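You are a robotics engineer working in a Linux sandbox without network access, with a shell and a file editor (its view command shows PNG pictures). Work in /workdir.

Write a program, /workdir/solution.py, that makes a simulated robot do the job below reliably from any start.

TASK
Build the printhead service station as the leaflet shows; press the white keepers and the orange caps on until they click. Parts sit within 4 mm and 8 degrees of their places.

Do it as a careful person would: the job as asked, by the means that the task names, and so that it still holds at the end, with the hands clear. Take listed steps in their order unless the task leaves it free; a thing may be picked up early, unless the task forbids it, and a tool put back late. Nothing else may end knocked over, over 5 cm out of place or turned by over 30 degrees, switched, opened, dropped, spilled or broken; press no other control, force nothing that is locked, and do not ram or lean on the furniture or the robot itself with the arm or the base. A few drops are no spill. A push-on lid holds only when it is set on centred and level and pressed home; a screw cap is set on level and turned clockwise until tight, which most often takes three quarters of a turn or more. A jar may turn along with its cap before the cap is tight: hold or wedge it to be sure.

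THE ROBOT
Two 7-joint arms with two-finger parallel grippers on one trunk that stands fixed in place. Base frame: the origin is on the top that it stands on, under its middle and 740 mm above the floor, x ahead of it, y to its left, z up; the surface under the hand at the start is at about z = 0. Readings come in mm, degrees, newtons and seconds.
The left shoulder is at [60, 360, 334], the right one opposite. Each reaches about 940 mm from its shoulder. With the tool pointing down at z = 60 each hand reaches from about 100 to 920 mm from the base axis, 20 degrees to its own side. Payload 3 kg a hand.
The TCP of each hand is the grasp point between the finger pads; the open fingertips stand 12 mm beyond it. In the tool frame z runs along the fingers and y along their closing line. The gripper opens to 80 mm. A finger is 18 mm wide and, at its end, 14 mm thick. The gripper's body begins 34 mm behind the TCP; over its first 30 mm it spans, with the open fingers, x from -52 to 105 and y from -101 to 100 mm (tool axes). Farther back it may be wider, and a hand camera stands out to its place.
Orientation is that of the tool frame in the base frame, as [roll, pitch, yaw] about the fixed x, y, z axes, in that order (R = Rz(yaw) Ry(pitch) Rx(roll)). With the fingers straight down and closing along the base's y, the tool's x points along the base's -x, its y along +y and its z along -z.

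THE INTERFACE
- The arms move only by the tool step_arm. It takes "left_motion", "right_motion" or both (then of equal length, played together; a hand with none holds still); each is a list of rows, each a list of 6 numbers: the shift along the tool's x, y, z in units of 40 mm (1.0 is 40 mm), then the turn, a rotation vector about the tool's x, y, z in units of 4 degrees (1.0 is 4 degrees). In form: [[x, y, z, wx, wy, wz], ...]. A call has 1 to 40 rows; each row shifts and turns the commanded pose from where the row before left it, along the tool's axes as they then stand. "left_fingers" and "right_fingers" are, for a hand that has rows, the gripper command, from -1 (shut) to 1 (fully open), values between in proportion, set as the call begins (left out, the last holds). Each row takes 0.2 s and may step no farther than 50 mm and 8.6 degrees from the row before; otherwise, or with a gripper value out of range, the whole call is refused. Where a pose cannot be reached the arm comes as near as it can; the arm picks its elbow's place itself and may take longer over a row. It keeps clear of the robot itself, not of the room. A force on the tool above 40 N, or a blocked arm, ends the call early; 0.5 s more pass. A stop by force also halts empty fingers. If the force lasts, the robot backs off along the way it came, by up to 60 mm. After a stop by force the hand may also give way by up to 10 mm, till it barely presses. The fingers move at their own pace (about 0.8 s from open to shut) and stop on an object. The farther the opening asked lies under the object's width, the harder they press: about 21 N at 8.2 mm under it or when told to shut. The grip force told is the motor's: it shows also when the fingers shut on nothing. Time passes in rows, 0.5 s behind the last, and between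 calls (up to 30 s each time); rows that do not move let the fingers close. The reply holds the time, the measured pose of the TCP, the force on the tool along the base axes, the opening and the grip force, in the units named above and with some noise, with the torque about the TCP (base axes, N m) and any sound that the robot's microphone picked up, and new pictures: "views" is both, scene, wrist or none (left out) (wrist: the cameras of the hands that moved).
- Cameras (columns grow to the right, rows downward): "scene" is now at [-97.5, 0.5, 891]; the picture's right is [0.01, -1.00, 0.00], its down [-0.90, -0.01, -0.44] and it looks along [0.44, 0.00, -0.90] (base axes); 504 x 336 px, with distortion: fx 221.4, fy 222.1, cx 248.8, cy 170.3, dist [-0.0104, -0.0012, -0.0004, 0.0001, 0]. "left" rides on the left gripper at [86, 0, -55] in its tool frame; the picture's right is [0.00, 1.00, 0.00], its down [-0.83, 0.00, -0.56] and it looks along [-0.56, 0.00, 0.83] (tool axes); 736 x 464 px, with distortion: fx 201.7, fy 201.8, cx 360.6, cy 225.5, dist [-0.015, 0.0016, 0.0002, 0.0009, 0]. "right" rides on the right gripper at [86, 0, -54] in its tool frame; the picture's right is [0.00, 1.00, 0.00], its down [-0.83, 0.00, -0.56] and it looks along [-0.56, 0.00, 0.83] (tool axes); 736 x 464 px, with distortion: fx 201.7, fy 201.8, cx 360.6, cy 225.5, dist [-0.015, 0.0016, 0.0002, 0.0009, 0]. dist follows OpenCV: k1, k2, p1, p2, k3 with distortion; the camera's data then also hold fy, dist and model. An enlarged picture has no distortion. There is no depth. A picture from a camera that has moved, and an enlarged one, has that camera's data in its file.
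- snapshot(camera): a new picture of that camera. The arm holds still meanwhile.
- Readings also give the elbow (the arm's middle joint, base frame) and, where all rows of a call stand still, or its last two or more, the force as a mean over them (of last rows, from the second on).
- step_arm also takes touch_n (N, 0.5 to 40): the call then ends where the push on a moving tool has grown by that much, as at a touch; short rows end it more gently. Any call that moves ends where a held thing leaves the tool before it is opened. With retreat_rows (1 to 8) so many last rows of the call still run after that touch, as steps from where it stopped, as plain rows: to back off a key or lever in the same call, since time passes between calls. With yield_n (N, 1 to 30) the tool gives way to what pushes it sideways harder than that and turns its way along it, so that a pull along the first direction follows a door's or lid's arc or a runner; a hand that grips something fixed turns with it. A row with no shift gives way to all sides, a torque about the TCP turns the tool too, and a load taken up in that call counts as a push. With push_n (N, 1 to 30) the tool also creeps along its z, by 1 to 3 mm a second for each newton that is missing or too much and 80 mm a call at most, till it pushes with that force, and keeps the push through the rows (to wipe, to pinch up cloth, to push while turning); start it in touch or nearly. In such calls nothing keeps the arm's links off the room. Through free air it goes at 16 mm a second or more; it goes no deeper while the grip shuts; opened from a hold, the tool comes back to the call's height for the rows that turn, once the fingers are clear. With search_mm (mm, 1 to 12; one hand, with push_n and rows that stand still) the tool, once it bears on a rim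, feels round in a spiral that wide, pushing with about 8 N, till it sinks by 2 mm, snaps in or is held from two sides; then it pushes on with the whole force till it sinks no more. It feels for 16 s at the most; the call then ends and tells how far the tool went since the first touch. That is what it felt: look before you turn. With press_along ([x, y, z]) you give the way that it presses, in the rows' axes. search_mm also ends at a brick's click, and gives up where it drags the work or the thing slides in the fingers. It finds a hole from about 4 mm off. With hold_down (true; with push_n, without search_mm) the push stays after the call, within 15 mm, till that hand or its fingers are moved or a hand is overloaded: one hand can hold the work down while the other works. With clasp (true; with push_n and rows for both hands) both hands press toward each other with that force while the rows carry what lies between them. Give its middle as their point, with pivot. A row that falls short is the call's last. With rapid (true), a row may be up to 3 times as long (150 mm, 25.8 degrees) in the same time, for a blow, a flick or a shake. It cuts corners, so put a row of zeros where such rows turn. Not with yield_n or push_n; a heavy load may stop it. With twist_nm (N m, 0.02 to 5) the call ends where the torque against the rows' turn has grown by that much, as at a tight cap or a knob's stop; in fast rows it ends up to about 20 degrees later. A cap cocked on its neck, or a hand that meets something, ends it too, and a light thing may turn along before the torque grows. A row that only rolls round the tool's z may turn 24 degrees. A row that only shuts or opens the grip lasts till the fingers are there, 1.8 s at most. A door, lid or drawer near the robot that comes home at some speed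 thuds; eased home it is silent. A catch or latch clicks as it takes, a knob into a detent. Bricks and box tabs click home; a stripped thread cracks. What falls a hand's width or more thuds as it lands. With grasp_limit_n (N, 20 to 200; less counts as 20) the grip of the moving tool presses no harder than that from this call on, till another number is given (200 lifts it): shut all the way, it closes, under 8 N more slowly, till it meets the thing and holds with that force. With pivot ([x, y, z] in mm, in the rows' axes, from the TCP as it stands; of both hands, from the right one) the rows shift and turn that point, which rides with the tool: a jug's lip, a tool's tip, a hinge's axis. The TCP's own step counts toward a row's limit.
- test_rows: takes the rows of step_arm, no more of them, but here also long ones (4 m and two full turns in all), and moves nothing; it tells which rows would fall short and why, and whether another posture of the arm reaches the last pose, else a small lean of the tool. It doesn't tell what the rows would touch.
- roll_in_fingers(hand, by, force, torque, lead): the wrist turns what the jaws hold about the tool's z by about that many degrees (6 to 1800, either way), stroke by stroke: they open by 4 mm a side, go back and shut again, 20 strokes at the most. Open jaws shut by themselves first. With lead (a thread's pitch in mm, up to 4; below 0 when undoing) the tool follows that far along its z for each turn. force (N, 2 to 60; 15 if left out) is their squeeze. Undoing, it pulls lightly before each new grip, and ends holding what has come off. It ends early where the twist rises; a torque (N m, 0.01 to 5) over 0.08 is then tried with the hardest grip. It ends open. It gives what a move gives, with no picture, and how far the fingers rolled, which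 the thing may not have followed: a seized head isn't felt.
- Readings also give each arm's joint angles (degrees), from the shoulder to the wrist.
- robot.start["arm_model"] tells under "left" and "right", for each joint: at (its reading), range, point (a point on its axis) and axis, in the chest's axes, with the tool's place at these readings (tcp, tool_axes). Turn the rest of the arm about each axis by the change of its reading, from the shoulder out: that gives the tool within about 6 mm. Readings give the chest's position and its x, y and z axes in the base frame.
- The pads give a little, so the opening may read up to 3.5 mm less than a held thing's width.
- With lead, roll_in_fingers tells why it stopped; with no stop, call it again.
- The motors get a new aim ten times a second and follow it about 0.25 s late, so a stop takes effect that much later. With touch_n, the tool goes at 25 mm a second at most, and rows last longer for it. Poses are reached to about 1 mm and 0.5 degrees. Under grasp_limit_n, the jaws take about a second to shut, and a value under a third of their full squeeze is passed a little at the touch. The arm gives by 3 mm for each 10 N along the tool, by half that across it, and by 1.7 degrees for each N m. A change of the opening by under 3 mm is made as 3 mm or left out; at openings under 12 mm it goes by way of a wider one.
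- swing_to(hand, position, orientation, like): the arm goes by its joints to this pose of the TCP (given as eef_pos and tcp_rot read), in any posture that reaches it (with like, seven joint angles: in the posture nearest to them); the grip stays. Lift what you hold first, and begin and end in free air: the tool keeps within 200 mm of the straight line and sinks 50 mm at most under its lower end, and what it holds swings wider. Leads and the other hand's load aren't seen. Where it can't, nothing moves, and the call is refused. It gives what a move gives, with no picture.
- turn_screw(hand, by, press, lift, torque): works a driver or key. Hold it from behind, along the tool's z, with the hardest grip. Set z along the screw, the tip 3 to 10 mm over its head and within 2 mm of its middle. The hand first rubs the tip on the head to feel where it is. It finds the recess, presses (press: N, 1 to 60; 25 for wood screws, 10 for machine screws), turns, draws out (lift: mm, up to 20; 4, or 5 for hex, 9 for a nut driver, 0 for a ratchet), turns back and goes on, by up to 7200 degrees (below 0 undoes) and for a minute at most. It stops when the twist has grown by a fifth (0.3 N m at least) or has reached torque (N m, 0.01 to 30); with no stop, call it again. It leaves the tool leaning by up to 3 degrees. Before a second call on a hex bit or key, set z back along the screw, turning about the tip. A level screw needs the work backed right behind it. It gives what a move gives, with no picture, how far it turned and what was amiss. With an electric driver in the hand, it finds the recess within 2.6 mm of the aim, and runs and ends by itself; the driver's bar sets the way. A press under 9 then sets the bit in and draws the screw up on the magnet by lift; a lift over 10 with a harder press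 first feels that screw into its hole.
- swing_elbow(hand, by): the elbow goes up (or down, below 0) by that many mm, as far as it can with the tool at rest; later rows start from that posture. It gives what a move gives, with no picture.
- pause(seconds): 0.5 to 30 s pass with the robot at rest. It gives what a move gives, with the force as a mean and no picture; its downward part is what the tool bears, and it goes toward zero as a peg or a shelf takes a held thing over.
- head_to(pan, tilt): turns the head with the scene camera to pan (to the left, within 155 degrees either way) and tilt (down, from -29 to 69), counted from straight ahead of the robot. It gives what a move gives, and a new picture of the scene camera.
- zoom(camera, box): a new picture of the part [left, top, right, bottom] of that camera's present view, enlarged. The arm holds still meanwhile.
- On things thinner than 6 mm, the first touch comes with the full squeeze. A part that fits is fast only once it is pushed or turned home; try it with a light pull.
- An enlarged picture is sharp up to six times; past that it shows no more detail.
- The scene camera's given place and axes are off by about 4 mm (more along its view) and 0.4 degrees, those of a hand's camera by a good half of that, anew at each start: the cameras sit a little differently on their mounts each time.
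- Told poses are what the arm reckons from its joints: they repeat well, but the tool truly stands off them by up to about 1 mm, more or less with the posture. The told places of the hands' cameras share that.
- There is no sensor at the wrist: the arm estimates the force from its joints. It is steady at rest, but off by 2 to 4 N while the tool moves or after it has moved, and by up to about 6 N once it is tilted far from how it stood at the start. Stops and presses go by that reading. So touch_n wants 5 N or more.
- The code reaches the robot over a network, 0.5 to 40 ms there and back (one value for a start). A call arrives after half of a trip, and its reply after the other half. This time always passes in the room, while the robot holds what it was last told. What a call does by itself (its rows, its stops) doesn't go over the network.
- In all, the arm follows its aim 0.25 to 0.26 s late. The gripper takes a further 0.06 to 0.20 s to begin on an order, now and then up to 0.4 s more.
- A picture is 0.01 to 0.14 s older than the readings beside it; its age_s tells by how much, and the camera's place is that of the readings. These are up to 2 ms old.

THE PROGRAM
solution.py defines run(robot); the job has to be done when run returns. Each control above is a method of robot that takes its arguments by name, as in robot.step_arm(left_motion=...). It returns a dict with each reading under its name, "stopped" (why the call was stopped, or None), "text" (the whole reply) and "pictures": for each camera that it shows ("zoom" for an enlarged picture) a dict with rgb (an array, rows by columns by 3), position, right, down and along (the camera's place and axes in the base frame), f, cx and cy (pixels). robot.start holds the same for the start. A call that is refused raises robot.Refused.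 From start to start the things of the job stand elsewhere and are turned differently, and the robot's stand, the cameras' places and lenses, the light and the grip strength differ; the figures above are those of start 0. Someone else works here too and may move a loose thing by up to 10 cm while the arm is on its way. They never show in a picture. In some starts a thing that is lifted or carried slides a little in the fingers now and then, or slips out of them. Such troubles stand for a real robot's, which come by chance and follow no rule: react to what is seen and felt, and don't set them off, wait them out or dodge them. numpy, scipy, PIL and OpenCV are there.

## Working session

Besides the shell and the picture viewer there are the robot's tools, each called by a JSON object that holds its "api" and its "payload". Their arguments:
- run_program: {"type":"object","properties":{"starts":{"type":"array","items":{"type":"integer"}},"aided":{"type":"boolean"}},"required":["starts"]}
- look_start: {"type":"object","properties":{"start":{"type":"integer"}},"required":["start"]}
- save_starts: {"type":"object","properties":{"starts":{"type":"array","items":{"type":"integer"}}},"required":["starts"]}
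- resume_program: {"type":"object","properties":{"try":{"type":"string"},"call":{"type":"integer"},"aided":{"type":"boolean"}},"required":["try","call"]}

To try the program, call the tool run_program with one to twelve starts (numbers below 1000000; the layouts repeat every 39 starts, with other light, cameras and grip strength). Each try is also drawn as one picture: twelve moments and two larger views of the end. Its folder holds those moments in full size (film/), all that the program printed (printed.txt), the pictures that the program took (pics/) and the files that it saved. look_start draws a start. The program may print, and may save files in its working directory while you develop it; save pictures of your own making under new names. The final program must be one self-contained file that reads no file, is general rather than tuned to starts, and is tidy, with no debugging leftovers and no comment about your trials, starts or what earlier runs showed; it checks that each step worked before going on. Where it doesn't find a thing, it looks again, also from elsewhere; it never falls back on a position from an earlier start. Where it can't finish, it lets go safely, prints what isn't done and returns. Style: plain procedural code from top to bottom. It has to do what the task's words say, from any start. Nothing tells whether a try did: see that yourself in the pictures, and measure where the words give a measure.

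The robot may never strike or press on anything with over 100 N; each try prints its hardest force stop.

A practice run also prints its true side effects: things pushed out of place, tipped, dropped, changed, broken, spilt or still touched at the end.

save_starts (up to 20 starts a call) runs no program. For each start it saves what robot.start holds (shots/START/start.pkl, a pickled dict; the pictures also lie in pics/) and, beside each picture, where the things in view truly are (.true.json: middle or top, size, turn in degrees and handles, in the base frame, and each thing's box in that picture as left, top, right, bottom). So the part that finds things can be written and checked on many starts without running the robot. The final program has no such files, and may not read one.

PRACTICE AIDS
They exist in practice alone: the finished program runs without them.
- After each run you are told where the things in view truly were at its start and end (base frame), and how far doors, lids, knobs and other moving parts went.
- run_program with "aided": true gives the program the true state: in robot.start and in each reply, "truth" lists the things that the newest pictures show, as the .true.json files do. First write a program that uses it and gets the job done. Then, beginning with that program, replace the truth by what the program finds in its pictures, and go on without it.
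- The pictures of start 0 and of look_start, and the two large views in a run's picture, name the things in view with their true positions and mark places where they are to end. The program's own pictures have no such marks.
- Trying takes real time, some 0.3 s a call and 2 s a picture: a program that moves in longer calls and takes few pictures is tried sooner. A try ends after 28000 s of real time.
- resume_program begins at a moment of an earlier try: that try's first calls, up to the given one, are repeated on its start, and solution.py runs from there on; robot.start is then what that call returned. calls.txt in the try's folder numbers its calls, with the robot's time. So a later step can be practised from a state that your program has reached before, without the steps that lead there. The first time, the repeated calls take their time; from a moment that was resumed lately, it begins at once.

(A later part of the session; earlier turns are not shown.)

{"api": "run_program", "payload": {"starts": [32,33,34,35,36,37,38], "aided": false}}

```text
start 32: the program ran to its end; ended at 504 s after 250 calls; force stops 0; side effects: none; picture: runs/046_start32/film.png
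truly, at the start (base frame, mm): station chassis middle [146.0, 98.0, 21.0], turned -92.0 degrees; waste ink pad middle [369.0, 162.0, 14.0], turned 176.0 degrees; spittoon hood middle [387.0, 266.0, 17.0], turned 166.0 degrees; nozzle wiper middle [437.0, -73.0, 16.0], turned 160.0 degrees; nozzle wiper middle [146.0, 262.0, 16.0], turned -69.0 degrees; sled spring middle [341.0, -121.0, 10.0], turned -89.0 degrees; sled spring middle [405.0, -193.0, 10.0], turned -23.0 degrees; cap sled middle [380.0, 30.0, 6.0], turned -63.0 degrees; post keeper middle [271.0, -259.0, 7.0], turned 96.0 degrees; post keeper middle [383.0, -116.0, 7.0], turned -127.0 degrees; nozzle cap middle [272.0, -104.0, 7.0], turned 3.0 degrees; nozzle cap middle [231.0, -341.0, 7.0], turned -148.0 degrees; nozzle cap middle [335.0, -76.0, 7.0], turned 101.0 degrees; nozzle cap middle [362.0, -171.0, 7.0], turned -179.0 degrees; leaflet middle [612.0, -39.0, 133.0], turned -90.0 degrees; pack of surface wipes middle [601.0, 395.0, 27.0], turned -83.0 degrees
truly, at the end (base frame, mm): station chassis middle [157.0, 116.0, 21.0], turned -102.0 degrees; waste ink pad middle [174.0, 201.0, 20.0], turned -102.0 degrees; spittoon hood middle [174.0, 201.0, 23.0], turned -101.0 degrees; nozzle wiper middle [148.0, 155.0, 22.0], turned -102.0 degrees; nozzle wiper middle [146.0, 262.0, 16.0], turned -69.0 degrees; sled spring middle [157.0, 117.0, 16.0], turned 77.0 degrees; cap sled middle [380.0, 30.0, 6.0], turned -63.0 degrees; post keeper middle [271.0, -259.0, 7.0], turned 96.0 degrees; post keeper middle [383.0, -116.0, 7.0], turned -127.0 degrees; nozzle cap middle [272.0, -104.0, 7.0], turned 3.0 degrees; nozzle cap middle [231.0, -341.0, 7.0], turned -148.0 degrees; nozzle cap middle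 [335.0, -76.0, 7.0], turned 101.0 degrees; nozzle cap middle [362.0, -171.0, 7.0], turned -179.0 degrees; pack of surface wipes middle [601.0, 395.0, 27.0], turned -83.0 degrees; mug middle [601.0, 785.0, 48.0], turned -125.0 degrees
Not done: these parts are not in place: wiper, sled, keeper, keeper, cap, cap, cap, cap

start 33: the program ran to its end; ended at 1654 s after 913 calls; force stops 0; side effects: none; picture: runs/046_start33/film.png
truly, at the start (base frame, mm): station chassis middle [355.0, -99.0, 21.0], turned -92.0 degrees; waste ink pad middle [87.0, 191.0, 14.0], turned -110.0 degrees; spittoon hood middle [170.0, -166.0, 17.0], turned 105.0 degrees; nozzle wiper middle [127.0, -39.0, 16.0], turned -3.0 degrees; nozzle wiper middle [199.0, -12.0, 16.0], turned 6.0 degrees; sled spring middle [431.0, 122.0, 10.0], turned -95.0 degrees; sled spring middle [206.0, 84.0, 10.0], turned -120.0 degrees; cap sled middle [352.0, -383.0, 6.0], turned -15.0 degrees; post keeper middle [237.0, -104.0, 7.0], turned -93.0 degrees; post keeper middle [261.0, -326.0, 7.0], turned 33.0 degrees; nozzle cap middle [476.0, -97.0, 7.0], turned -159.0 degrees; nozzle cap middle [372.0, -294.0, 7.0], turned -9.0 degrees; nozzle cap middle [458.0, -307.0, 7.0], turned 100.0 degrees; nozzle cap middle [259.0, -247.0, 7.0], turned -25.0 degrees; leaflet middle [611.0, -58.0, 133.0], turned -90.0 degrees; pack of surface wipes middle [601.0, 295.0, 27.0], turned -83.0 degrees
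truly, at the end (base frame, mm): station chassis middle [354.0, -103.0, 21.0], turned -92.0 degrees; waste ink pad middle [358.0, -17.0, 20.0], turned -92.0 degrees; spittoon hood middle [358.0, -17.0, 23.0], turned 88.0 degrees; nozzle wiper middle [371.0, -68.0, 22.0], turned 88.0 degrees; nozzle wiper middle [339.0, -67.0, 22.0], turned 87.0 degrees; sled spring middle [350.0, -198.0, 16.0], turned -141.0 degrees; cap sled middle [352.0, -152.0, 32.0], turned 88.0 degrees; post keeper middle [350.0, -199.0, 39.0], turned -53.0 degrees; post keeper middle [354.0, -103.0, 39.0], turned 76.0 degrees; nozzle cap middle [352.0, -161.0, 41.0], turned -93.0 degrees; nozzle cap middle [352.0, -142.0, 41.0], turned 88.0 degrees; nozzle cap middle [702.0, -441.0, 14.0], turned 54.0 degrees; nozzle cap middle [353.0, -123.0, 41.0], turned 88.0 degrees; mug middle [601.0, 685.0, 48.0], turned -125.0 degrees; pack of surface wipes middle [601.0, 295.0, 27.0], turned -83.0 degrees
Not done: these parts are not in place: cap

start 34: the program ran to its end; ended at 672 s after 412 calls; force stops 0; side effects: none; picture: runs/046_start34/film.png
truly, at the start (base frame, mm): station chassis middle [330.0, -45.0, 21.0], turned -1.0 degrees; waste ink pad middle [377.0, 187.0, 14.0], turned 1.0 degrees; spittoon hood middle [239.0, 310.0, 17.0], turned 31.0 degrees; nozzle wiper middle [103.0, 181.0, 16.0], turned 97.0 degrees; nozzle wiper middle [321.0, 130.0, 16.0], turned -92.0 degrees; sled spring middle [370.0, -129.0, 10.0], turned -56.0 degrees; cap sled middle [510.0, -333.0, 6.0], turned -128.0 degrees; post keeper middle [321.0, -201.0, 7.0], turned 16.0 degrees; nozzle cap middle [315.0, -424.0, 7.0], turned 127.0 degrees; nozzle cap middle [263.0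, -238.0, 7.0], turned 159.0 degrees; nozzle cap middle [389.0, -213.0, 7.0], turned -11.0 degrees; nozzle cap middle [442.0, -158.0, 7.0], turned -11.0 degrees; leaflet middle [599.0, -21.0, 133.0], turned -87.0 degrees; pack of surface wipes middle [601.0, 395.0, 27.0], turned -83.0 degrees
truly, at the end (base frame, mm): station chassis middle [331.0, -44.0, 21.0], turned 0.0 degrees; waste ink pad middle [245.0, -44.0, 20.0], turned 0.0 degrees; spittoon hood middle [245.0, -44.0, 23.0], turned 0.0 degrees; nozzle wiper middle [295.0, -28.0, 22.0], turned 0.0 degrees; nozzle wiper middle [295.0, -60.0, 22.0], turned 0.0 degrees; sled spring middle [426.0, -45.0, 16.0], turned 10.0 degrees; cap sled middle [379.0, -44.0, 32.0], turned 0.0 degrees; post keeper middle [427.0, -45.0, 39.0], turned 176.0 degrees; post keeper middle [331.0, -44.0, 39.0], turned 16.0 degrees; nozzle cap middle [389.0, -44.0, 41.0], turned 0.0 degrees; nozzle cap middle [370.0, -44.0, 41.0], turned 0.0 degrees; nozzle cap middle [351.0, -44.0, 41.0], turned 0.0 degrees; nozzle cap middle [408.0, -45.0, 41.0], turned 0.0 degrees; pack of surface wipes middle [601.0, 395.0, 27.0], turned -83.0 degrees; mug middle [601.0, 785.0, 48.0], turned -125.0 degrees

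start 35: the program ran to its end; ended at 692 s after 420 calls; force stops 0; side effects: none; picture: runs/046_start35/film.png
truly, at the start (base frame, mm): station chassis middle [250.0, -31.0, 21.0], turned -89.0 degrees; waste ink pad middle [437.0, 63.0, 14.0], turned 77.0 degrees; spittoon hood middle [90.0, 177.0, 17.0], turned -5.0 degrees; nozzle wiper middle [139.0, -5.0, 16.0], turned -168.0 degrees; nozzle wiper middle [347.0, -224.0, 16.0], turned -107.0 degrees; sled spring middle [454.0, -148.0, 10.0], turned -27.0 degrees; cap sled middle [473.0, -376.0, 6.0], turned -85.0 degrees; post keeper middle [433.0, -75.0, 7.0], turned -97.0 degrees; post keeper middle [415.0, -128.0, 7.0], turned -81.0 degrees; nozzle cap middle [338.0, -90.0, 7.0], turned -156.0 degrees; nozzle cap middle [250.0, -232.0, 7.0], turned -65.0 degrees; nozzle cap middle [376.0, -313.0, 7.0], turned 167.0 degrees; nozzle cap middle [171.0, -263.0, 7.0], turned -126.0 degrees; leaflet middle [610.0, -125.0, 133.0], turned -90.0 degrees; pack of surface wipes middle [601.0, 295.0, 27.0], turned -83.0 degrees
truly, at the end (base frame, mm): station chassis middle [250.0, -31.0, 21.0], turned -89.0 degrees; waste ink pad middle [248.0, 54.0, 20.0], turned 91.0 degrees; spittoon hood middle [248.0, 55.0, 23.0], turned -88.0 degrees; nozzle wiper middle [265.0, 5.0, 22.0], turned -89.0 degrees; nozzle wiper middle [234.0, 4.0, 22.0], turned -89.0 degrees; sled spring middle [250.0, -31.0, 16.0], turned 86.0 degrees; cap sled middle [251.0, -80.0, 32.0], turned 91.0 degrees; post keeper middle [252.0, -127.0, 39.0], turned -154.0 degrees; post keeper middle [250.0, -31.0, 39.0], turned -35.0 degrees; nozzle cap middle [251.0, -89.0, 41.0], turned -89.0 degrees; nozzle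 cap middle [251.0, -51.0, 41.0], turned -89.0 degrees; nozzle cap middle [252.0, -108.0, 41.0], turned 91.0 degrees; nozzle cap middle [251.0, -70.0, 41.0], turned 91.0 degrees; mug middle [601.0, 685.0, 48.0], turned -125.0 degrees; pack of surface wipes middle [601.0, 295.0, 27.0], turned -83.0 degrees

start 36: the program ran to its end; ended at 1024 s after 585 calls; force stops 0; side effects: none; picture: runs/046_start36/film.png
truly, at the start (base frame, mm): station chassis middle [169.0, -183.0, 21.0], turned -84.0 degrees; waste ink pad middle [383.0, 226.0, 14.0], turned -157.0 degrees; cap sled middle [284.0, -241.0, 6.0], turned -91.0 degrees; nozzle cap middle [530.0, -335.0, 7.0], turned 126.0 degrees; leaflet middle [560.0, -75.0, 133.0], turned -90.0 degrees; pack of surface wipes middle [551.0, 345.0, 27.0], turned -83.0 degrees
truly, at the end (base frame, mm): station chassis middle [189.0, -145.0, 21.0], turned -83.0 degrees; waste ink pad middle [179.0, -59.0, 20.0], turned -83.0 degrees; cap sled middle [195.0, -192.0, 32.0], turned -83.0 degrees; post keeper middle [200.0, -240.0, 39.0], turned 89.0 degrees; nozzle cap middle [194.0, -183.0, 41.0], turned -83.0 degrees; nozzle cap middle [196.0, -202.0, 41.0], turned 96.0 degrees; nozzle cap middle [198.0, -220.0, 41.0], turned -83.0 degrees; pack of surface wipes middle [551.0, 345.0, 27.0], turned -83.0 degrees; mug middle [551.0, 735.0, 48.0], turned -125.0 degrees

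start 37: the program ran to its end; ended at 1028 s after 593 calls; force stops 0; side effects: none; picture: runs/046_start37/film.png
truly, at the start (base frame, mm): station chassis middle [303.0, 190.0, 21.0], turned 99.0 degrees; waste ink pad middle [190.0, 377.0, 14.0], turned -175.0 degrees; spittoon hood middle [280.0, 522.0, 17.0], turned 22.0 degrees; nozzle wiper middle [403.0, 393.0, 16.0], turned 98.0 degrees; nozzle wiper middle [209.0, 228.0, 16.0], turned -87.0 degrees; sled spring middle [415.0, 79.0, 10.0], turned -141.0 degrees; sled spring middle [196.0, 62.0, 10.0], turned -63.0 degrees; cap sled middle [388.0, -66.0, 6.0], turned -90.0 degrees; post keeper middle [284.0, -81.0, 7.0], turned 71.0 degrees; post keeper middle [71.0, -191.0, 7.0], turned 35.0 degrees; nozzle cap middle [212.0, -126.0, 7.0], turned -6.0 degrees; nozzle cap middle [252.0, 5.0, 7.0], turned 10.0 degrees; nozzle cap middle [200.0, 147.0, 7.0], turned -20.0 degrees; leaflet middle [546.0, 137.0, 133.0], turned -89.0 degrees; pack of surface wipes middle [551.0, 545.0, 27.0], turned -83.0 degrees
truly, at the end (base frame, mm): station chassis middle [307.0, 177.0, 21.0], turned 99.0 degrees; waste ink pad middle [320.0, 92.0, 20.0], turned -82.0 degrees; spittoon hood middle [320.0, 92.0, 23.0], turned -81.0 degrees; nozzle wiper middle [297.0, 139.0, 22.0], turned 99.0 degrees; nozzle wiper middle [328.0, 143.0, 22.0], turned -81.0 degrees; sled spring middle [305.0, 177.0, 16.0], turned -133.0 degrees; cap sled middle [300.0, 225.0, 32.0], turned -81.0 degrees; post keeper middle [307.0, 177.0, 39.0], turned 34.0 degrees; post keeper middle [292.0, 272.0, 39.0], turned -24.0 degrees; nozzle cap middle [296.0, 253.0, 41.0], turned -81.0 degrees; nozzle cap middle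 [301.0, 215.0, 41.0], turned 99.0 degrees; nozzle cap middle [298.0, 234.0, 41.0], turned 99.0 degrees; nozzle cap middle [304.0, 196.0, 41.0], turned 99.0 degrees; pack of surface wipes middle [551.0, 545.0, 27.0], turned -83.0 degrees; sticky notes middle [551.0, -715.0, 5.0], turned -102.0 degrees

start 38: the program ran to its end; ended at 669 s after 409 calls; force stops 0; side effects: none; picture: runs/046_start38/film.png
truly, at the start (base frame, mm): station chassis middle [274.0, 120.0, 21.0], turned 177.0 degrees; waste ink pad middle [425.0, 289.0, 14.0], turned 158.0 degrees; nozzle wiper middle [281.0, -47.0, 16.0], turned 151.0 degrees; nozzle wiper middle [366.0, 394.0, 16.0], turned 147.0 degrees; sled spring middle [355.0, 256.0, 10.0], turned -75.0 degrees; sled spring middle [463.0, 229.0, 10.0], turned -84.0 degrees; post keeper middle [488.0, 13.0, 7.0], turned 150.0 degrees; post keeper middle [295.0, -233.0, 7.0], turned 46.0 degrees; nozzle cap middle [389.0, -119.0, 7.0], turned 76.0 degrees; nozzle cap middle [322.0, -176.0, 7.0], turned -177.0 degrees; nozzle cap middle [341.0, 44.0, 7.0], turned 67.0 degrees; pack of surface wipes middle [601.0, 495.0, 27.0], turned -83.0 degrees; leaflet middle [610.0, 75.0, 133.0], turned -90.0 degrees
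truly, at the end (base frame, mm): station chassis middle [280.0, 120.0, 21.0], turned 177.0 degrees; waste ink pad middle [365.0, 115.0, 20.0], turned 177.0 degrees; spittoon hood middle [366.0, 116.0, 23.0], turned 177.0 degrees; nozzle wiper middle [316.0, 134.0, 22.0], turned 177.0 degrees; nozzle wiper middle [315.0, 102.0, 22.0], turned 177.0 degrees; sled spring middle [281.0, 120.0, 16.0], turned -123.0 degrees; sled spring middle [183.0, 125.0, 16.0], turned -86.0 degrees; cap sled middle [232.0, 122.0, 32.0], turned 177.0 degrees; post keeper middle [184.0, 124.0, 39.0], turned 148.0 degrees; post keeper middle [280.0, 120.0, 39.0], turned 43.0 degrees; nozzle cap middle [261.0, 121.0, 41.0], turned -3.0 degrees; nozzle cap middle [223.0, 123.0, 41.0], turned 177.0 degrees; nozzle cap middle [242.0, 122.0, 41.0], turned -2.0 degrees; nozzle cap middle [204.0, 124.0, 41.0], turned -3.0 degrees; pack of surface wipes middle [601.0, 495.0, 27.0], turned -83.0 degrees; sticky notes middle [601.0, -765.0, 5.0], turned -102.0 degrees
```

View /workdir/runs/046_start32/film.png

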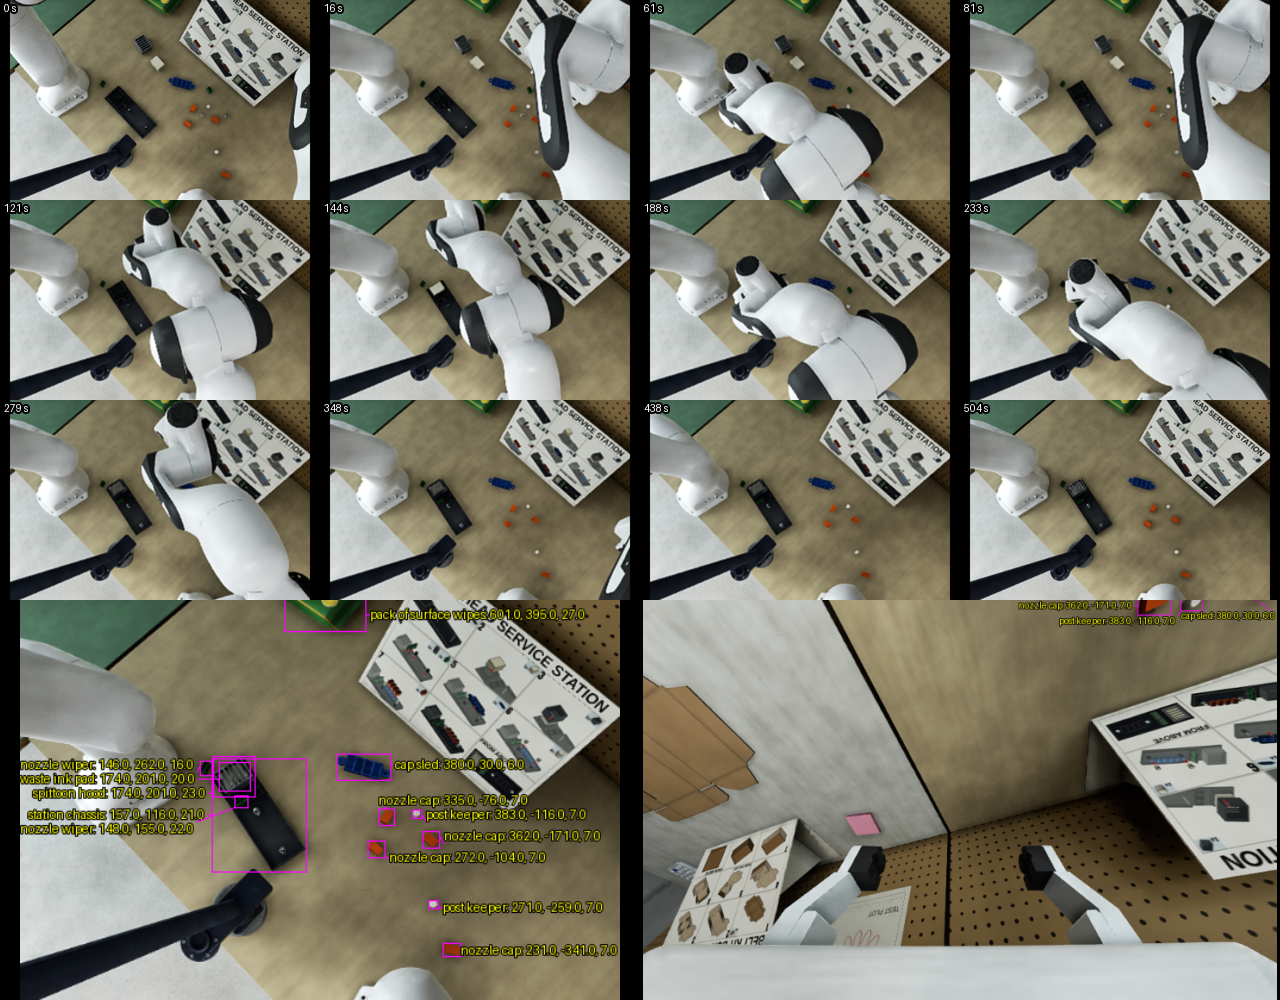

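View /workdir/runs/046_start33/film.png

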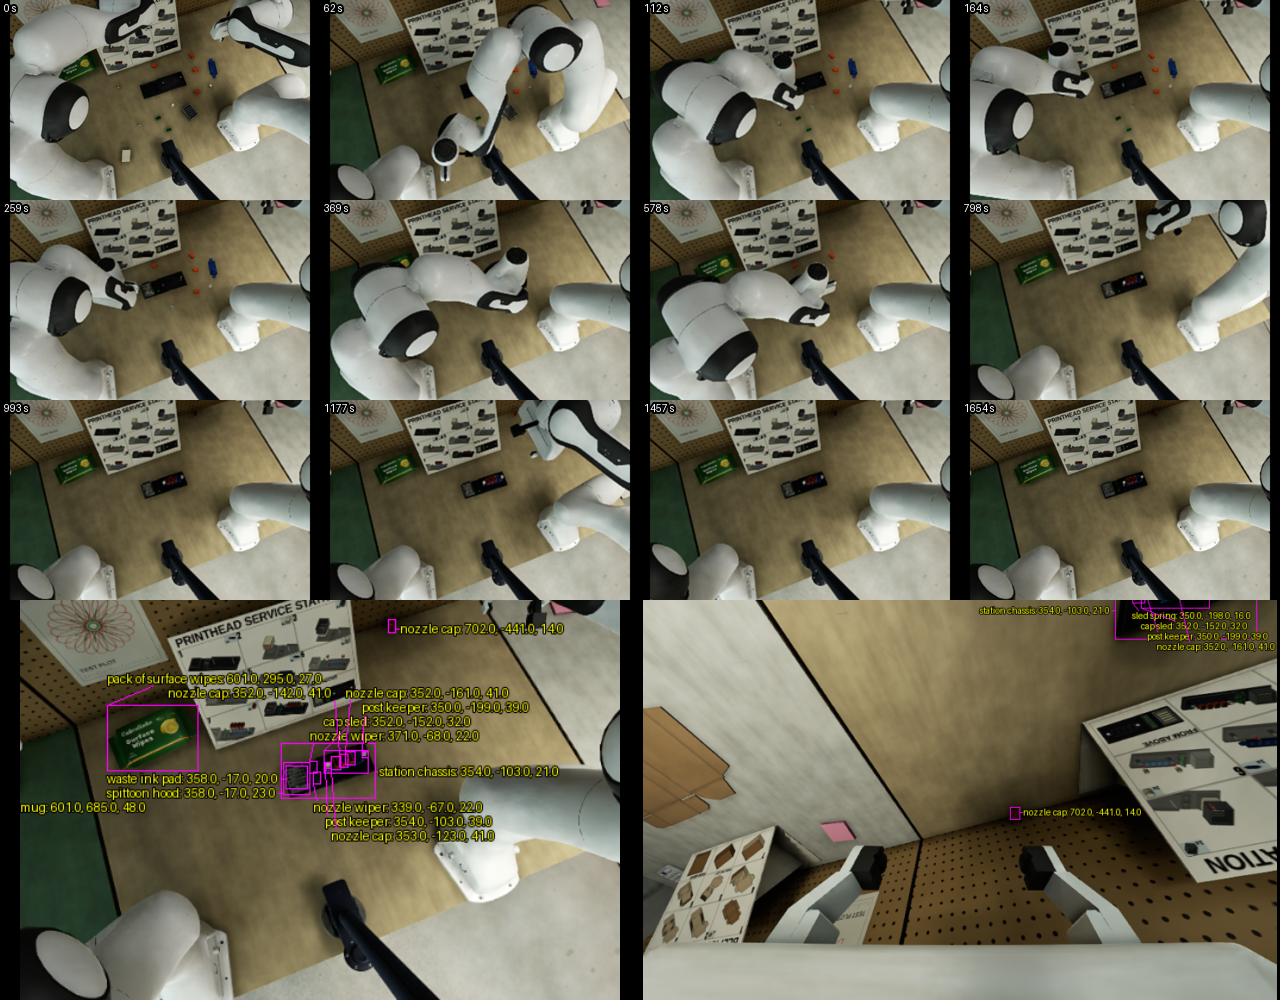

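```bash
cd /workdir; cat src/f_plan.py; ls runs/046_start32 runs/046_start32/pics | head -30
```

```text
# ---------------------------------------------------------------- choosing grasps and places

HOVER = 65
TILTS = (0, 8, -8, 16, -16, 24, -24, 34, -32, 42)
# Grasps for parts close to an obstacle: (tilt, mm towards the camera, mm up).
CRAMPED = [(-32, 6, 0), (42, -6, 0), (52, 0, 3), (52, -6, 3)]
# Makeshift grasps, just to lift a part out of a tight place: with the pads' corners, or turned so far from its faces.
CORNERS, SKEWS = [(55, -6, 3), (55, -10, 3), (55, -14, 3)], (0, 15, -15, 30, -30)
# Grasps for a part that lies in the chassis; the makeshift ones nip its very top, above the rim.
PERCHED, NIPS = [*itertools.product(TILTS, (0, -5, 5), (0, 4))], [*itertools.product((0, 8, -8, 20, -20), (0, -5, 5, -9, 9), (4, 8))]
PAD = np.array([(x, 0, z) for x in range(-8, 9, 2) for z in range(-5, 12, 2)])
APPROACH_PLAY, RELEASE_PLAY = 10.0, 4.0
# Where the empty chassis can be gripped, by its well or a rim: (x, y, the hand's heading, width).
HANDLES = [(-86, 0, 0, 58.8), (-86, 0, 90, 42.8), *((x, y, 0, 2.7) for x in (30, 70) for y in (-38.5, 38.5))]


def grasps(thing, makeshift=False):
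    """Ways to take the part where it rests, as (cost, tool pose, width), the cheapest first."""
    kind, pose = KINDS[thing["kind"]], thing["pose"]
    heights = apply(pose, kind["shape"]["points"])[:, 2]
    hold = apply(pose, [0, 0, kind["hold"] if is_upright(thing) else 0.62 * kind["size"][2]])
    if not is_upright(thing):
        hold[2] = max(middle_of(thing)[2], heights.max() - 8)
    if kind["round"] and abs(pose[2, 2]) > 0.99:
        closings = [(heading, 0, 0) for heading in np.arange(0, 360, 22.5)]
    else:
        closings = [(heading_of(pose[:, k]) + side, k, skew) for k in range(3) for side in (-90, 90) for skew in (SKEWS if makeshift else [0])
                    if abs(pose[2, k]) < 0.5 and kind["size"][k] < 70]
    leans = PERCHED + NIPS * makeshift if is_perched(thing) else [(tilt, 0, 0) for tilt in TILTS] + CRAMPED
    options = []
    for (heading, k, skew), (tilt, aside, up) in itertools.product(closings, dict.fromkeys(leans + CORNERS * makeshift)):
        across_it = np.ptp(corners_of(thing) @ spin(z=heading)[:3, 0])
        width = kind["size"][k] * np.cos(np.radians(skew)) + min(across_it, 40) * np.sin(np.radians(abs(skew)))
        centre = hold + (middle_of(thing) - hold) @ pose[:3, k] * pose[:3, k]
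        tool = shift(*centre) @ pointing_down(heading + skew, tilt) @ shift(aside, 0, -6)
        tool[2, 3] += max(max(heights.min() + 1.7, hold[2] - 6) + up - lowest(tool @ FINGER[0]), 0.8 - lowest(tool @ PALM))
        covered = (point_gaps(apply(tool, PAD), blocks_of(thing)) < 0.1).sum()
        if width < 70 and covered >= 5 and block_gaps(tool @ PALM, blocks_of(thing)).min() > 1:
            cost = 1.2 * abs(tilt) + 20 * (k == 2) + 6 * abs(aside) + 10 * up + round(10 * abs(pose[2, k])) * 10 + abs(skew)
            options.append((cost, tool, width))
    return sorted(options, key=lambda option: option[0])


def gripped(thing, tool):
    """The part's pose in the tool's frame once the fingers have squared and centred it."""
    kind = KINDS[thing["kind"]]
    grip = inverse(tool) @ thing["pose"] @ shift(z=kind["size"][2] / 2)
    k = np.argmax(np.abs(grip[1, :3]))
    closing = grip[:3, :3] @ (grip[1, :3] * ([1, 1, 0] if kind["round"] and k < 2 else np.eye(3)[k]))
    return nudged(grip, np.r_[0, -grip[1, 3], 0, turn_onto(closing, [0, 1, 0])]) @ shift(z=-kind["size"][2] / 2)


def set_downs(kind, grip):
    """For a part held so: the quarter turns that it would still lack once set down, with the tool's tilt for that."""
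    for axis, sign in itertools.product(range(3), (1, -1)):
        up = sign * grip[:3, axis]
        exact = np.degrees(np.arctan2(up[0], -up[2]))
        tilt = np.clip(exact, min(TILTS), max(TILTS))
        if abs(up[1]) < 0.2 and abs(exact - tilt) < 19 and (axis == 2 or not KINDS[kind]["round"] or axis == np.argmin(np.abs(grip[1, :2]))):
            yield (1 - sign if axis == 2 else 1), tilt


def free_spots(world, hand, without=None):
    """A few places on the bench, far from other things, easy for the hand to reach and not far from the chassis."""
    spots = np.array([(x, y, 8) for x in range(200, 481, 20) for y in range(-440, 441, 20)], float)
    room = point_gaps(spots, obstacles(world, without))
    shoulder = np.linalg.norm(spots[:, :2] - world["arms"][hand]["point"][1, :2], axis=1)
    costs = (np.maximum(100 - room, 0) + 0.4 * np.maximum(np.abs(shoulder - 470) - 60, 0)
             + 0.1 * np.linalg.norm(spots - world["things"][0]["pose"][:3, 3], axis=1))
    chosen = []
    for k in np.argsort(costs):
        if room[k] > 45 and all(np.linalg.norm(spots[k] - spot) > 90 for spot in chosen):
            chosen.append(spots[k])
    return [spot[:2] for spot in chosen[:4]]


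def settled(kind, pose):
    """Where a part comes to rest that is let go on the bench nearly level."""
    k = np.argmax(np.abs(pose[2, :3]))
    turn = spin(*turn_onto(pose[:3, k] * np.sign(pose[2, k]), [0, 0, 1])) @ shift(*-pose[:3, 3]) @ pose
    return resting(kind, turn, *middle_of(dict(kind=kind, pose=pose))[:2])


def along_fingers(tool):
    """The way back along the fingers, for each mm of height."""
    return tool[:3, 2] / tool[2, 2]


def priced(world, hand, tool, way, opening, blocks, start):
    """The cost and the posture of hovering that way back from the tool pose."""
    key = hand, opening, (np.r_[tool.ravel(), way].round(2) + 0.0).tobytes()
    if key not in world["stances"]:
        world["stances"][key] = stances(world, hand, tool, opening, blocks, HOVER * way)
    return best_stance(world["stances"][key], start)


def plan_seating(world, thing, seat, hold, start):
    """The best way to bring a part that is held so into its seat."""
    blocks, best = obstacles(world, thing), None
    for turn in np.arange(0, 360, 22.5) if KINDS[thing["kind"]]["round"] else (0, 180):
        goal = seat @ spin(z=turn)
        tool = world["things"][0]["pose"] @ goal @ inverse(hold["grip"])
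        cost, posture = priced(world, hold["hand"], tool, UP, hold["width"] + RELEASE_PLAY, blocks, start)
        if posture is not None and (best is None or cost < best["cost"]):
            best = dict(cost=cost, tool=tool, posture=posture, goal=goal)
    return best


def plan_set_down(world, thing, seat, hold, start, turns_left):
    """A way to put a part that is held so on the bench, so many turns from upright, where the next move can take it."""
    blocks, kind, grip = obstacles(world, thing), thing["kind"], hold["grip"]
    turns = [pointing_down(heading, tilt) for left, tilt in set_downs(kind, grip) if left == turns_left for heading in range(0, 360, 30)]
    for spot in free_spots(world, hold["hand"], thing):
        options = []
        for turn in turns:
            tool = resting(kind, turn @ grip, *spot) @ inverse(grip)
            tool[2, 3] += np.clip(1.3 - lowest(tool @ hand_blocks(hold["width"])), 0, 3)
            cost, posture = priced(world, hold["hand"], tool, along_fingers(tool), hold["width"] + APPROACH_PLAY, blocks, start)
            if posture is not None and block_gaps(tool @ grip @ KINDS[kind]["blocks"], blocks).min() > 20:
                options.append(dict(cost=cost, tool=tool, way=along_fingers(tool), posture=posture))
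        for option in sorted(options, key=lambda option: option["cost"])[:4]:
            later = dict(thing, pose=settled(kind, option["tool"] @ grip), failed=[])
            future = dict(world, things=[later if other is thing else other for other in world["things"]], held=None)
            if seat is None or plan_move(future, later, seat, turns_left - 1):
                return option
    return None


def plan_release(world, thing, seat, hold, start, turns_left):
    """The release of a held part: in its seat for turns_left below zero, or else on the bench."""
    if turns_left < 0:
        release = plan_seating(world, thing, seat, hold, start)
    else:
        release = plan_set_down(world, thing, seat, hold, start, turns_left)
    return release and {**release, "turns left": turns_left}


def has_failed(thing, hand, tool):
    return any(hand == other and near(tool, failed, 15 if is_perched(thing) else 2.5, 6) for other, failed in thing["failed"])


def shuts_freely(thing, hold, blocks):
    """Whether the fingers meet nothing but the part as they close on it."""
    width = np.ptp(apply(hold["grip"], KINDS[thing["kind"]]["shape"]["points"])[:, 1])
    return block_gaps(hold["tool"] @ hand_blocks(width)[:6], blocks).min() > 0


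def plan_move(world, thing, seat, turns_left, makeshift=False):
    """The best grasp and release that take the part to its seat, or to a rest with so many turns to go."""
    if turns_left < 0 and thing["pose"][2, 2] < 0.9:
        return None
    blocks, best = obstacles(world, thing), None
    for extra, group in itertools.groupby(grasps(thing, makeshift), key=lambda grasp: grasp[0]):
        picks = []
        if best and extra + 35 > best[0]:
            break
        for (_, tool, width), hand in itertools.product(group, HANDS):
            hold = dict(hand=hand, width=width, grip=gripped(thing, tool), tool=tool, way=UP if is_perched(thing) else along_fingers(tool))
            if not has_failed(thing, hand, tool) and (turns_left < 0 or turns_left in dict(set_downs(thing["kind"], hold["grip"]))):
                cost, hold["posture"] = priced(world, hand, tool, hold["way"], width + APPROACH_PLAY, blocks, posture_of(world, hand))
                if hold["posture"] is not None and shuts_freely(thing, hold, blocks):
                    picks.append((cost + extra + 8 * (not is_parked(world, other_hand(hand))), hold))
        for cost, hold in sorted(picks, key=lambda pick: pick[0])[:None if turns_left < 0 else 2]:
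            if best and cost + (15 if turns_left < 0 else 35) > best[0]:
                break
            release = plan_release(world, thing, seat, hold, hold["posture"], turns_left)
            if release and (best is None or cost + release["cost"] < best[0]):
                best = cost + release["cost"], hold, release
    return best and best[1:]


def plan_transfer(world, thing, seat):
    """The move that brings the part nearest to its seat, or else one that just lifts it out to a free spot."""
    world["stances"] = {}
    plans = (plan_move(world, thing, seat, turns_left) for turns_left in range(-(seat is not None), 3))
    return next(filter(None, plans), None) or plan_move(world, thing, None, round(1 - thing["pose"][2, 2]), makeshift=True)


def plan_slide(world, thing, seat):
    """A way to slide a part under the shut fingertips, from where it cannot be taken to where it can."""
    blocks, top = obstacles(world, thing), np.r_[middle_of(thing)[:2], corners_of(thing)[:, 2].max()]
    room, presses, world["stances"] = min(block_gaps(blocks_of(thing), blocks).min(), 8) - 1, [], {}
    for hand, heading, tilt in itertools.product(HANDS, range(0, 360, 15), TILTS[:5]):
        tool = shift(*top) @ pointing_down(heading, tilt) @ shift(9 * np.sign(tilt), 0, -12)
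        cost, posture = priced(world, hand, tool, along_fingers(tool), 0, blocks, posture_of(world, hand))
        if posture is not None and not has_failed(thing, hand, tool):
            presses.append(dict(cost=cost + 3 * abs(tilt), hand=hand, posture=posture, tool=tool))
    ways = [far * spin(z=heading)[:3, 0] for heading in range(0, 360, 30) for far in (20, 40, 60)]
    ways = [way for way in ways if all(block_gaps(shift(*part * way) @ blocks_of(thing), blocks).min() > room for part in np.linspace(0.2, 1, 5))]
    for way in sorted(ways, key=lambda way: 0.3 * abs(top[0] + way[0] - 330) - point_gaps(top + way, blocks))[:12]:
        later = dict(thing, pose=shift(*way) @ thing["pose"], failed=[])
        for press in sorted(presses, key=lambda press: press["cost"])[:6]:
            tools = [shift(*part * way) @ press["tool"] for part in np.linspace(0.2, 1, 5)]
            if all(block_gaps(tool @ hand_blocks(0)[6:], blocks).min() > 6 * k / 4 and len(stances(world, press["hand"], tool, 0, blocks)[1])
                   for k, tool in enumerate(tools)):
                if plan_transfer(dict(world, things=[later if other is thing else other for other in world["things"]]), later, seat):
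                    return dict(press, way=way)
                break
    return None


def seats_in_reach(world, pose, limit):
    """Whether each part can be brought to its seat below this cost, with room to spare, were the chassis at the pose."""
    things = [dict(kind=kind, pose=pose @ seat) for kind, seat in [("chassis", shift()), *STEPS]]
    while len(things) > 1:
        thing, world["stances"] = things.pop(), {}
        blocks = np.concatenate([obstacles(dict(world, things=things)), *(drum(*foot, 106, 155, 16) for foot in FEET)])
        if not any(extra + priced(world, hand, tool, UP, width + RELEASE_PLAY, blocks, posture_of(world, hand))[0] < limit
                   for extra, tool, width in grasps(thing) if extra + 20 < limit for hand in HANDS):
            return False
    return True


def plan_drag(world):
    """A way to slide the empty chassis a little, to where its seats are in reach."""
    chassis = world["things"][0]
    blocks, pose = obstacles(world, chassis), chassis["pose"]
    room = min(block_gaps(blocks_of(chassis), blocks).min(), 12) - 1
    steps = [np.r_[far * spin(z=heading)[:3, 0], 0, 0, turn] for far in (20, 40) for heading in range(0, 360, 30) for turn in (0, -10, 10, -20, 20)]
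    for limit, step in itertools.product((60, 85), sorted(steps, key=lambda step: np.linalg.norm(step * [1, 1, 0, 0, 0, 2]))):
        poses, options = [nudged(pose, part * step) for part in np.linspace(0, 1, 5)], []
        if any(block_gaps(at @ KINDS["chassis"]["blocks"], blocks).min() < room for at in poses) or not seats_in_reach(world, poses[-1], limit):
            continue
        world["stances"] = {}
        for hand, (x, y, heading, width), side, tilt in itertools.product(HANDS, HANDLES, (0, 180), (0, 16, -16)):
            hold = shift(x, y) @ pointing_down(heading + side, tilt) @ shift(z=-12)
            hold[2, 3] += FLOOR + 2 - lowest(hold @ FINGER[0])
            cost, posture = priced(world, hand, pose @ hold, UP, width + APPROACH_PLAY, blocks, posture_of(world, hand))
            if posture is not None:
                cost += abs(tilt) + 20 * (width < 10) + max(priced(world, hand, at @ hold, UP, width + APPROACH_PLAY, blocks, posture)[0] for at in poses)
                options.append(dict(cost=cost, hand=hand, posture=posture, width=width, grip=inverse(hold), end=poses[-1] @ hold))
        if any(np.isfinite(option["cost"]) for option in options):
            return min(options, key=lambda option: option["cost"])
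    return None
runs/046_start32:
calls.txt
film
film.png
pics
printed.txt
solution.py

runs/046_start32/pics:
000_left.json
000_left.png
000_right.json
000_right.png
000_scene.json
000_scene.png
005_zoom.json
005_zoom.png
006_zoom.json
006_zoom.png
010_zoom.json
010_zoom.png
011_zoom.json
011_zoom.png
013_zoom.json
013_zoom.png
014_zoom.json
014_zoom.png
016_zoom.json
016_zoom.png
017_zoom.json
```

{"api": "save_starts", "payload": {"starts": [32,33,34,35,36,37,38]}}

```text
shots/32: start.pkl, pics/000_scene.true.json, pics/000_right.true.json, pics/000_left.true.json
shots/33: start.pkl, pics/000_scene.true.json, pics/000_right.true.json, pics/000_left.true.json
shots/34: start.pkl, pics/000_scene.true.json, pics/000_right.true.json, pics/000_left.true.json
shots/35: start.pkl, pics/000_scene.true.json, pics/000_right.true.json, pics/000_left.true.json
shots/36: start.pkl, pics/000_scene.true.json, pics/000_right.true.json, pics/000_left.true.json
shots/37: start.pkl, pics/000_scene.true.json, pics/000_right.true.json, pics/000_left.true.json
shots/38: start.pkl, pics/000_scene.true.json, pics/000_right.true.json, pics/000_left.true.json
```

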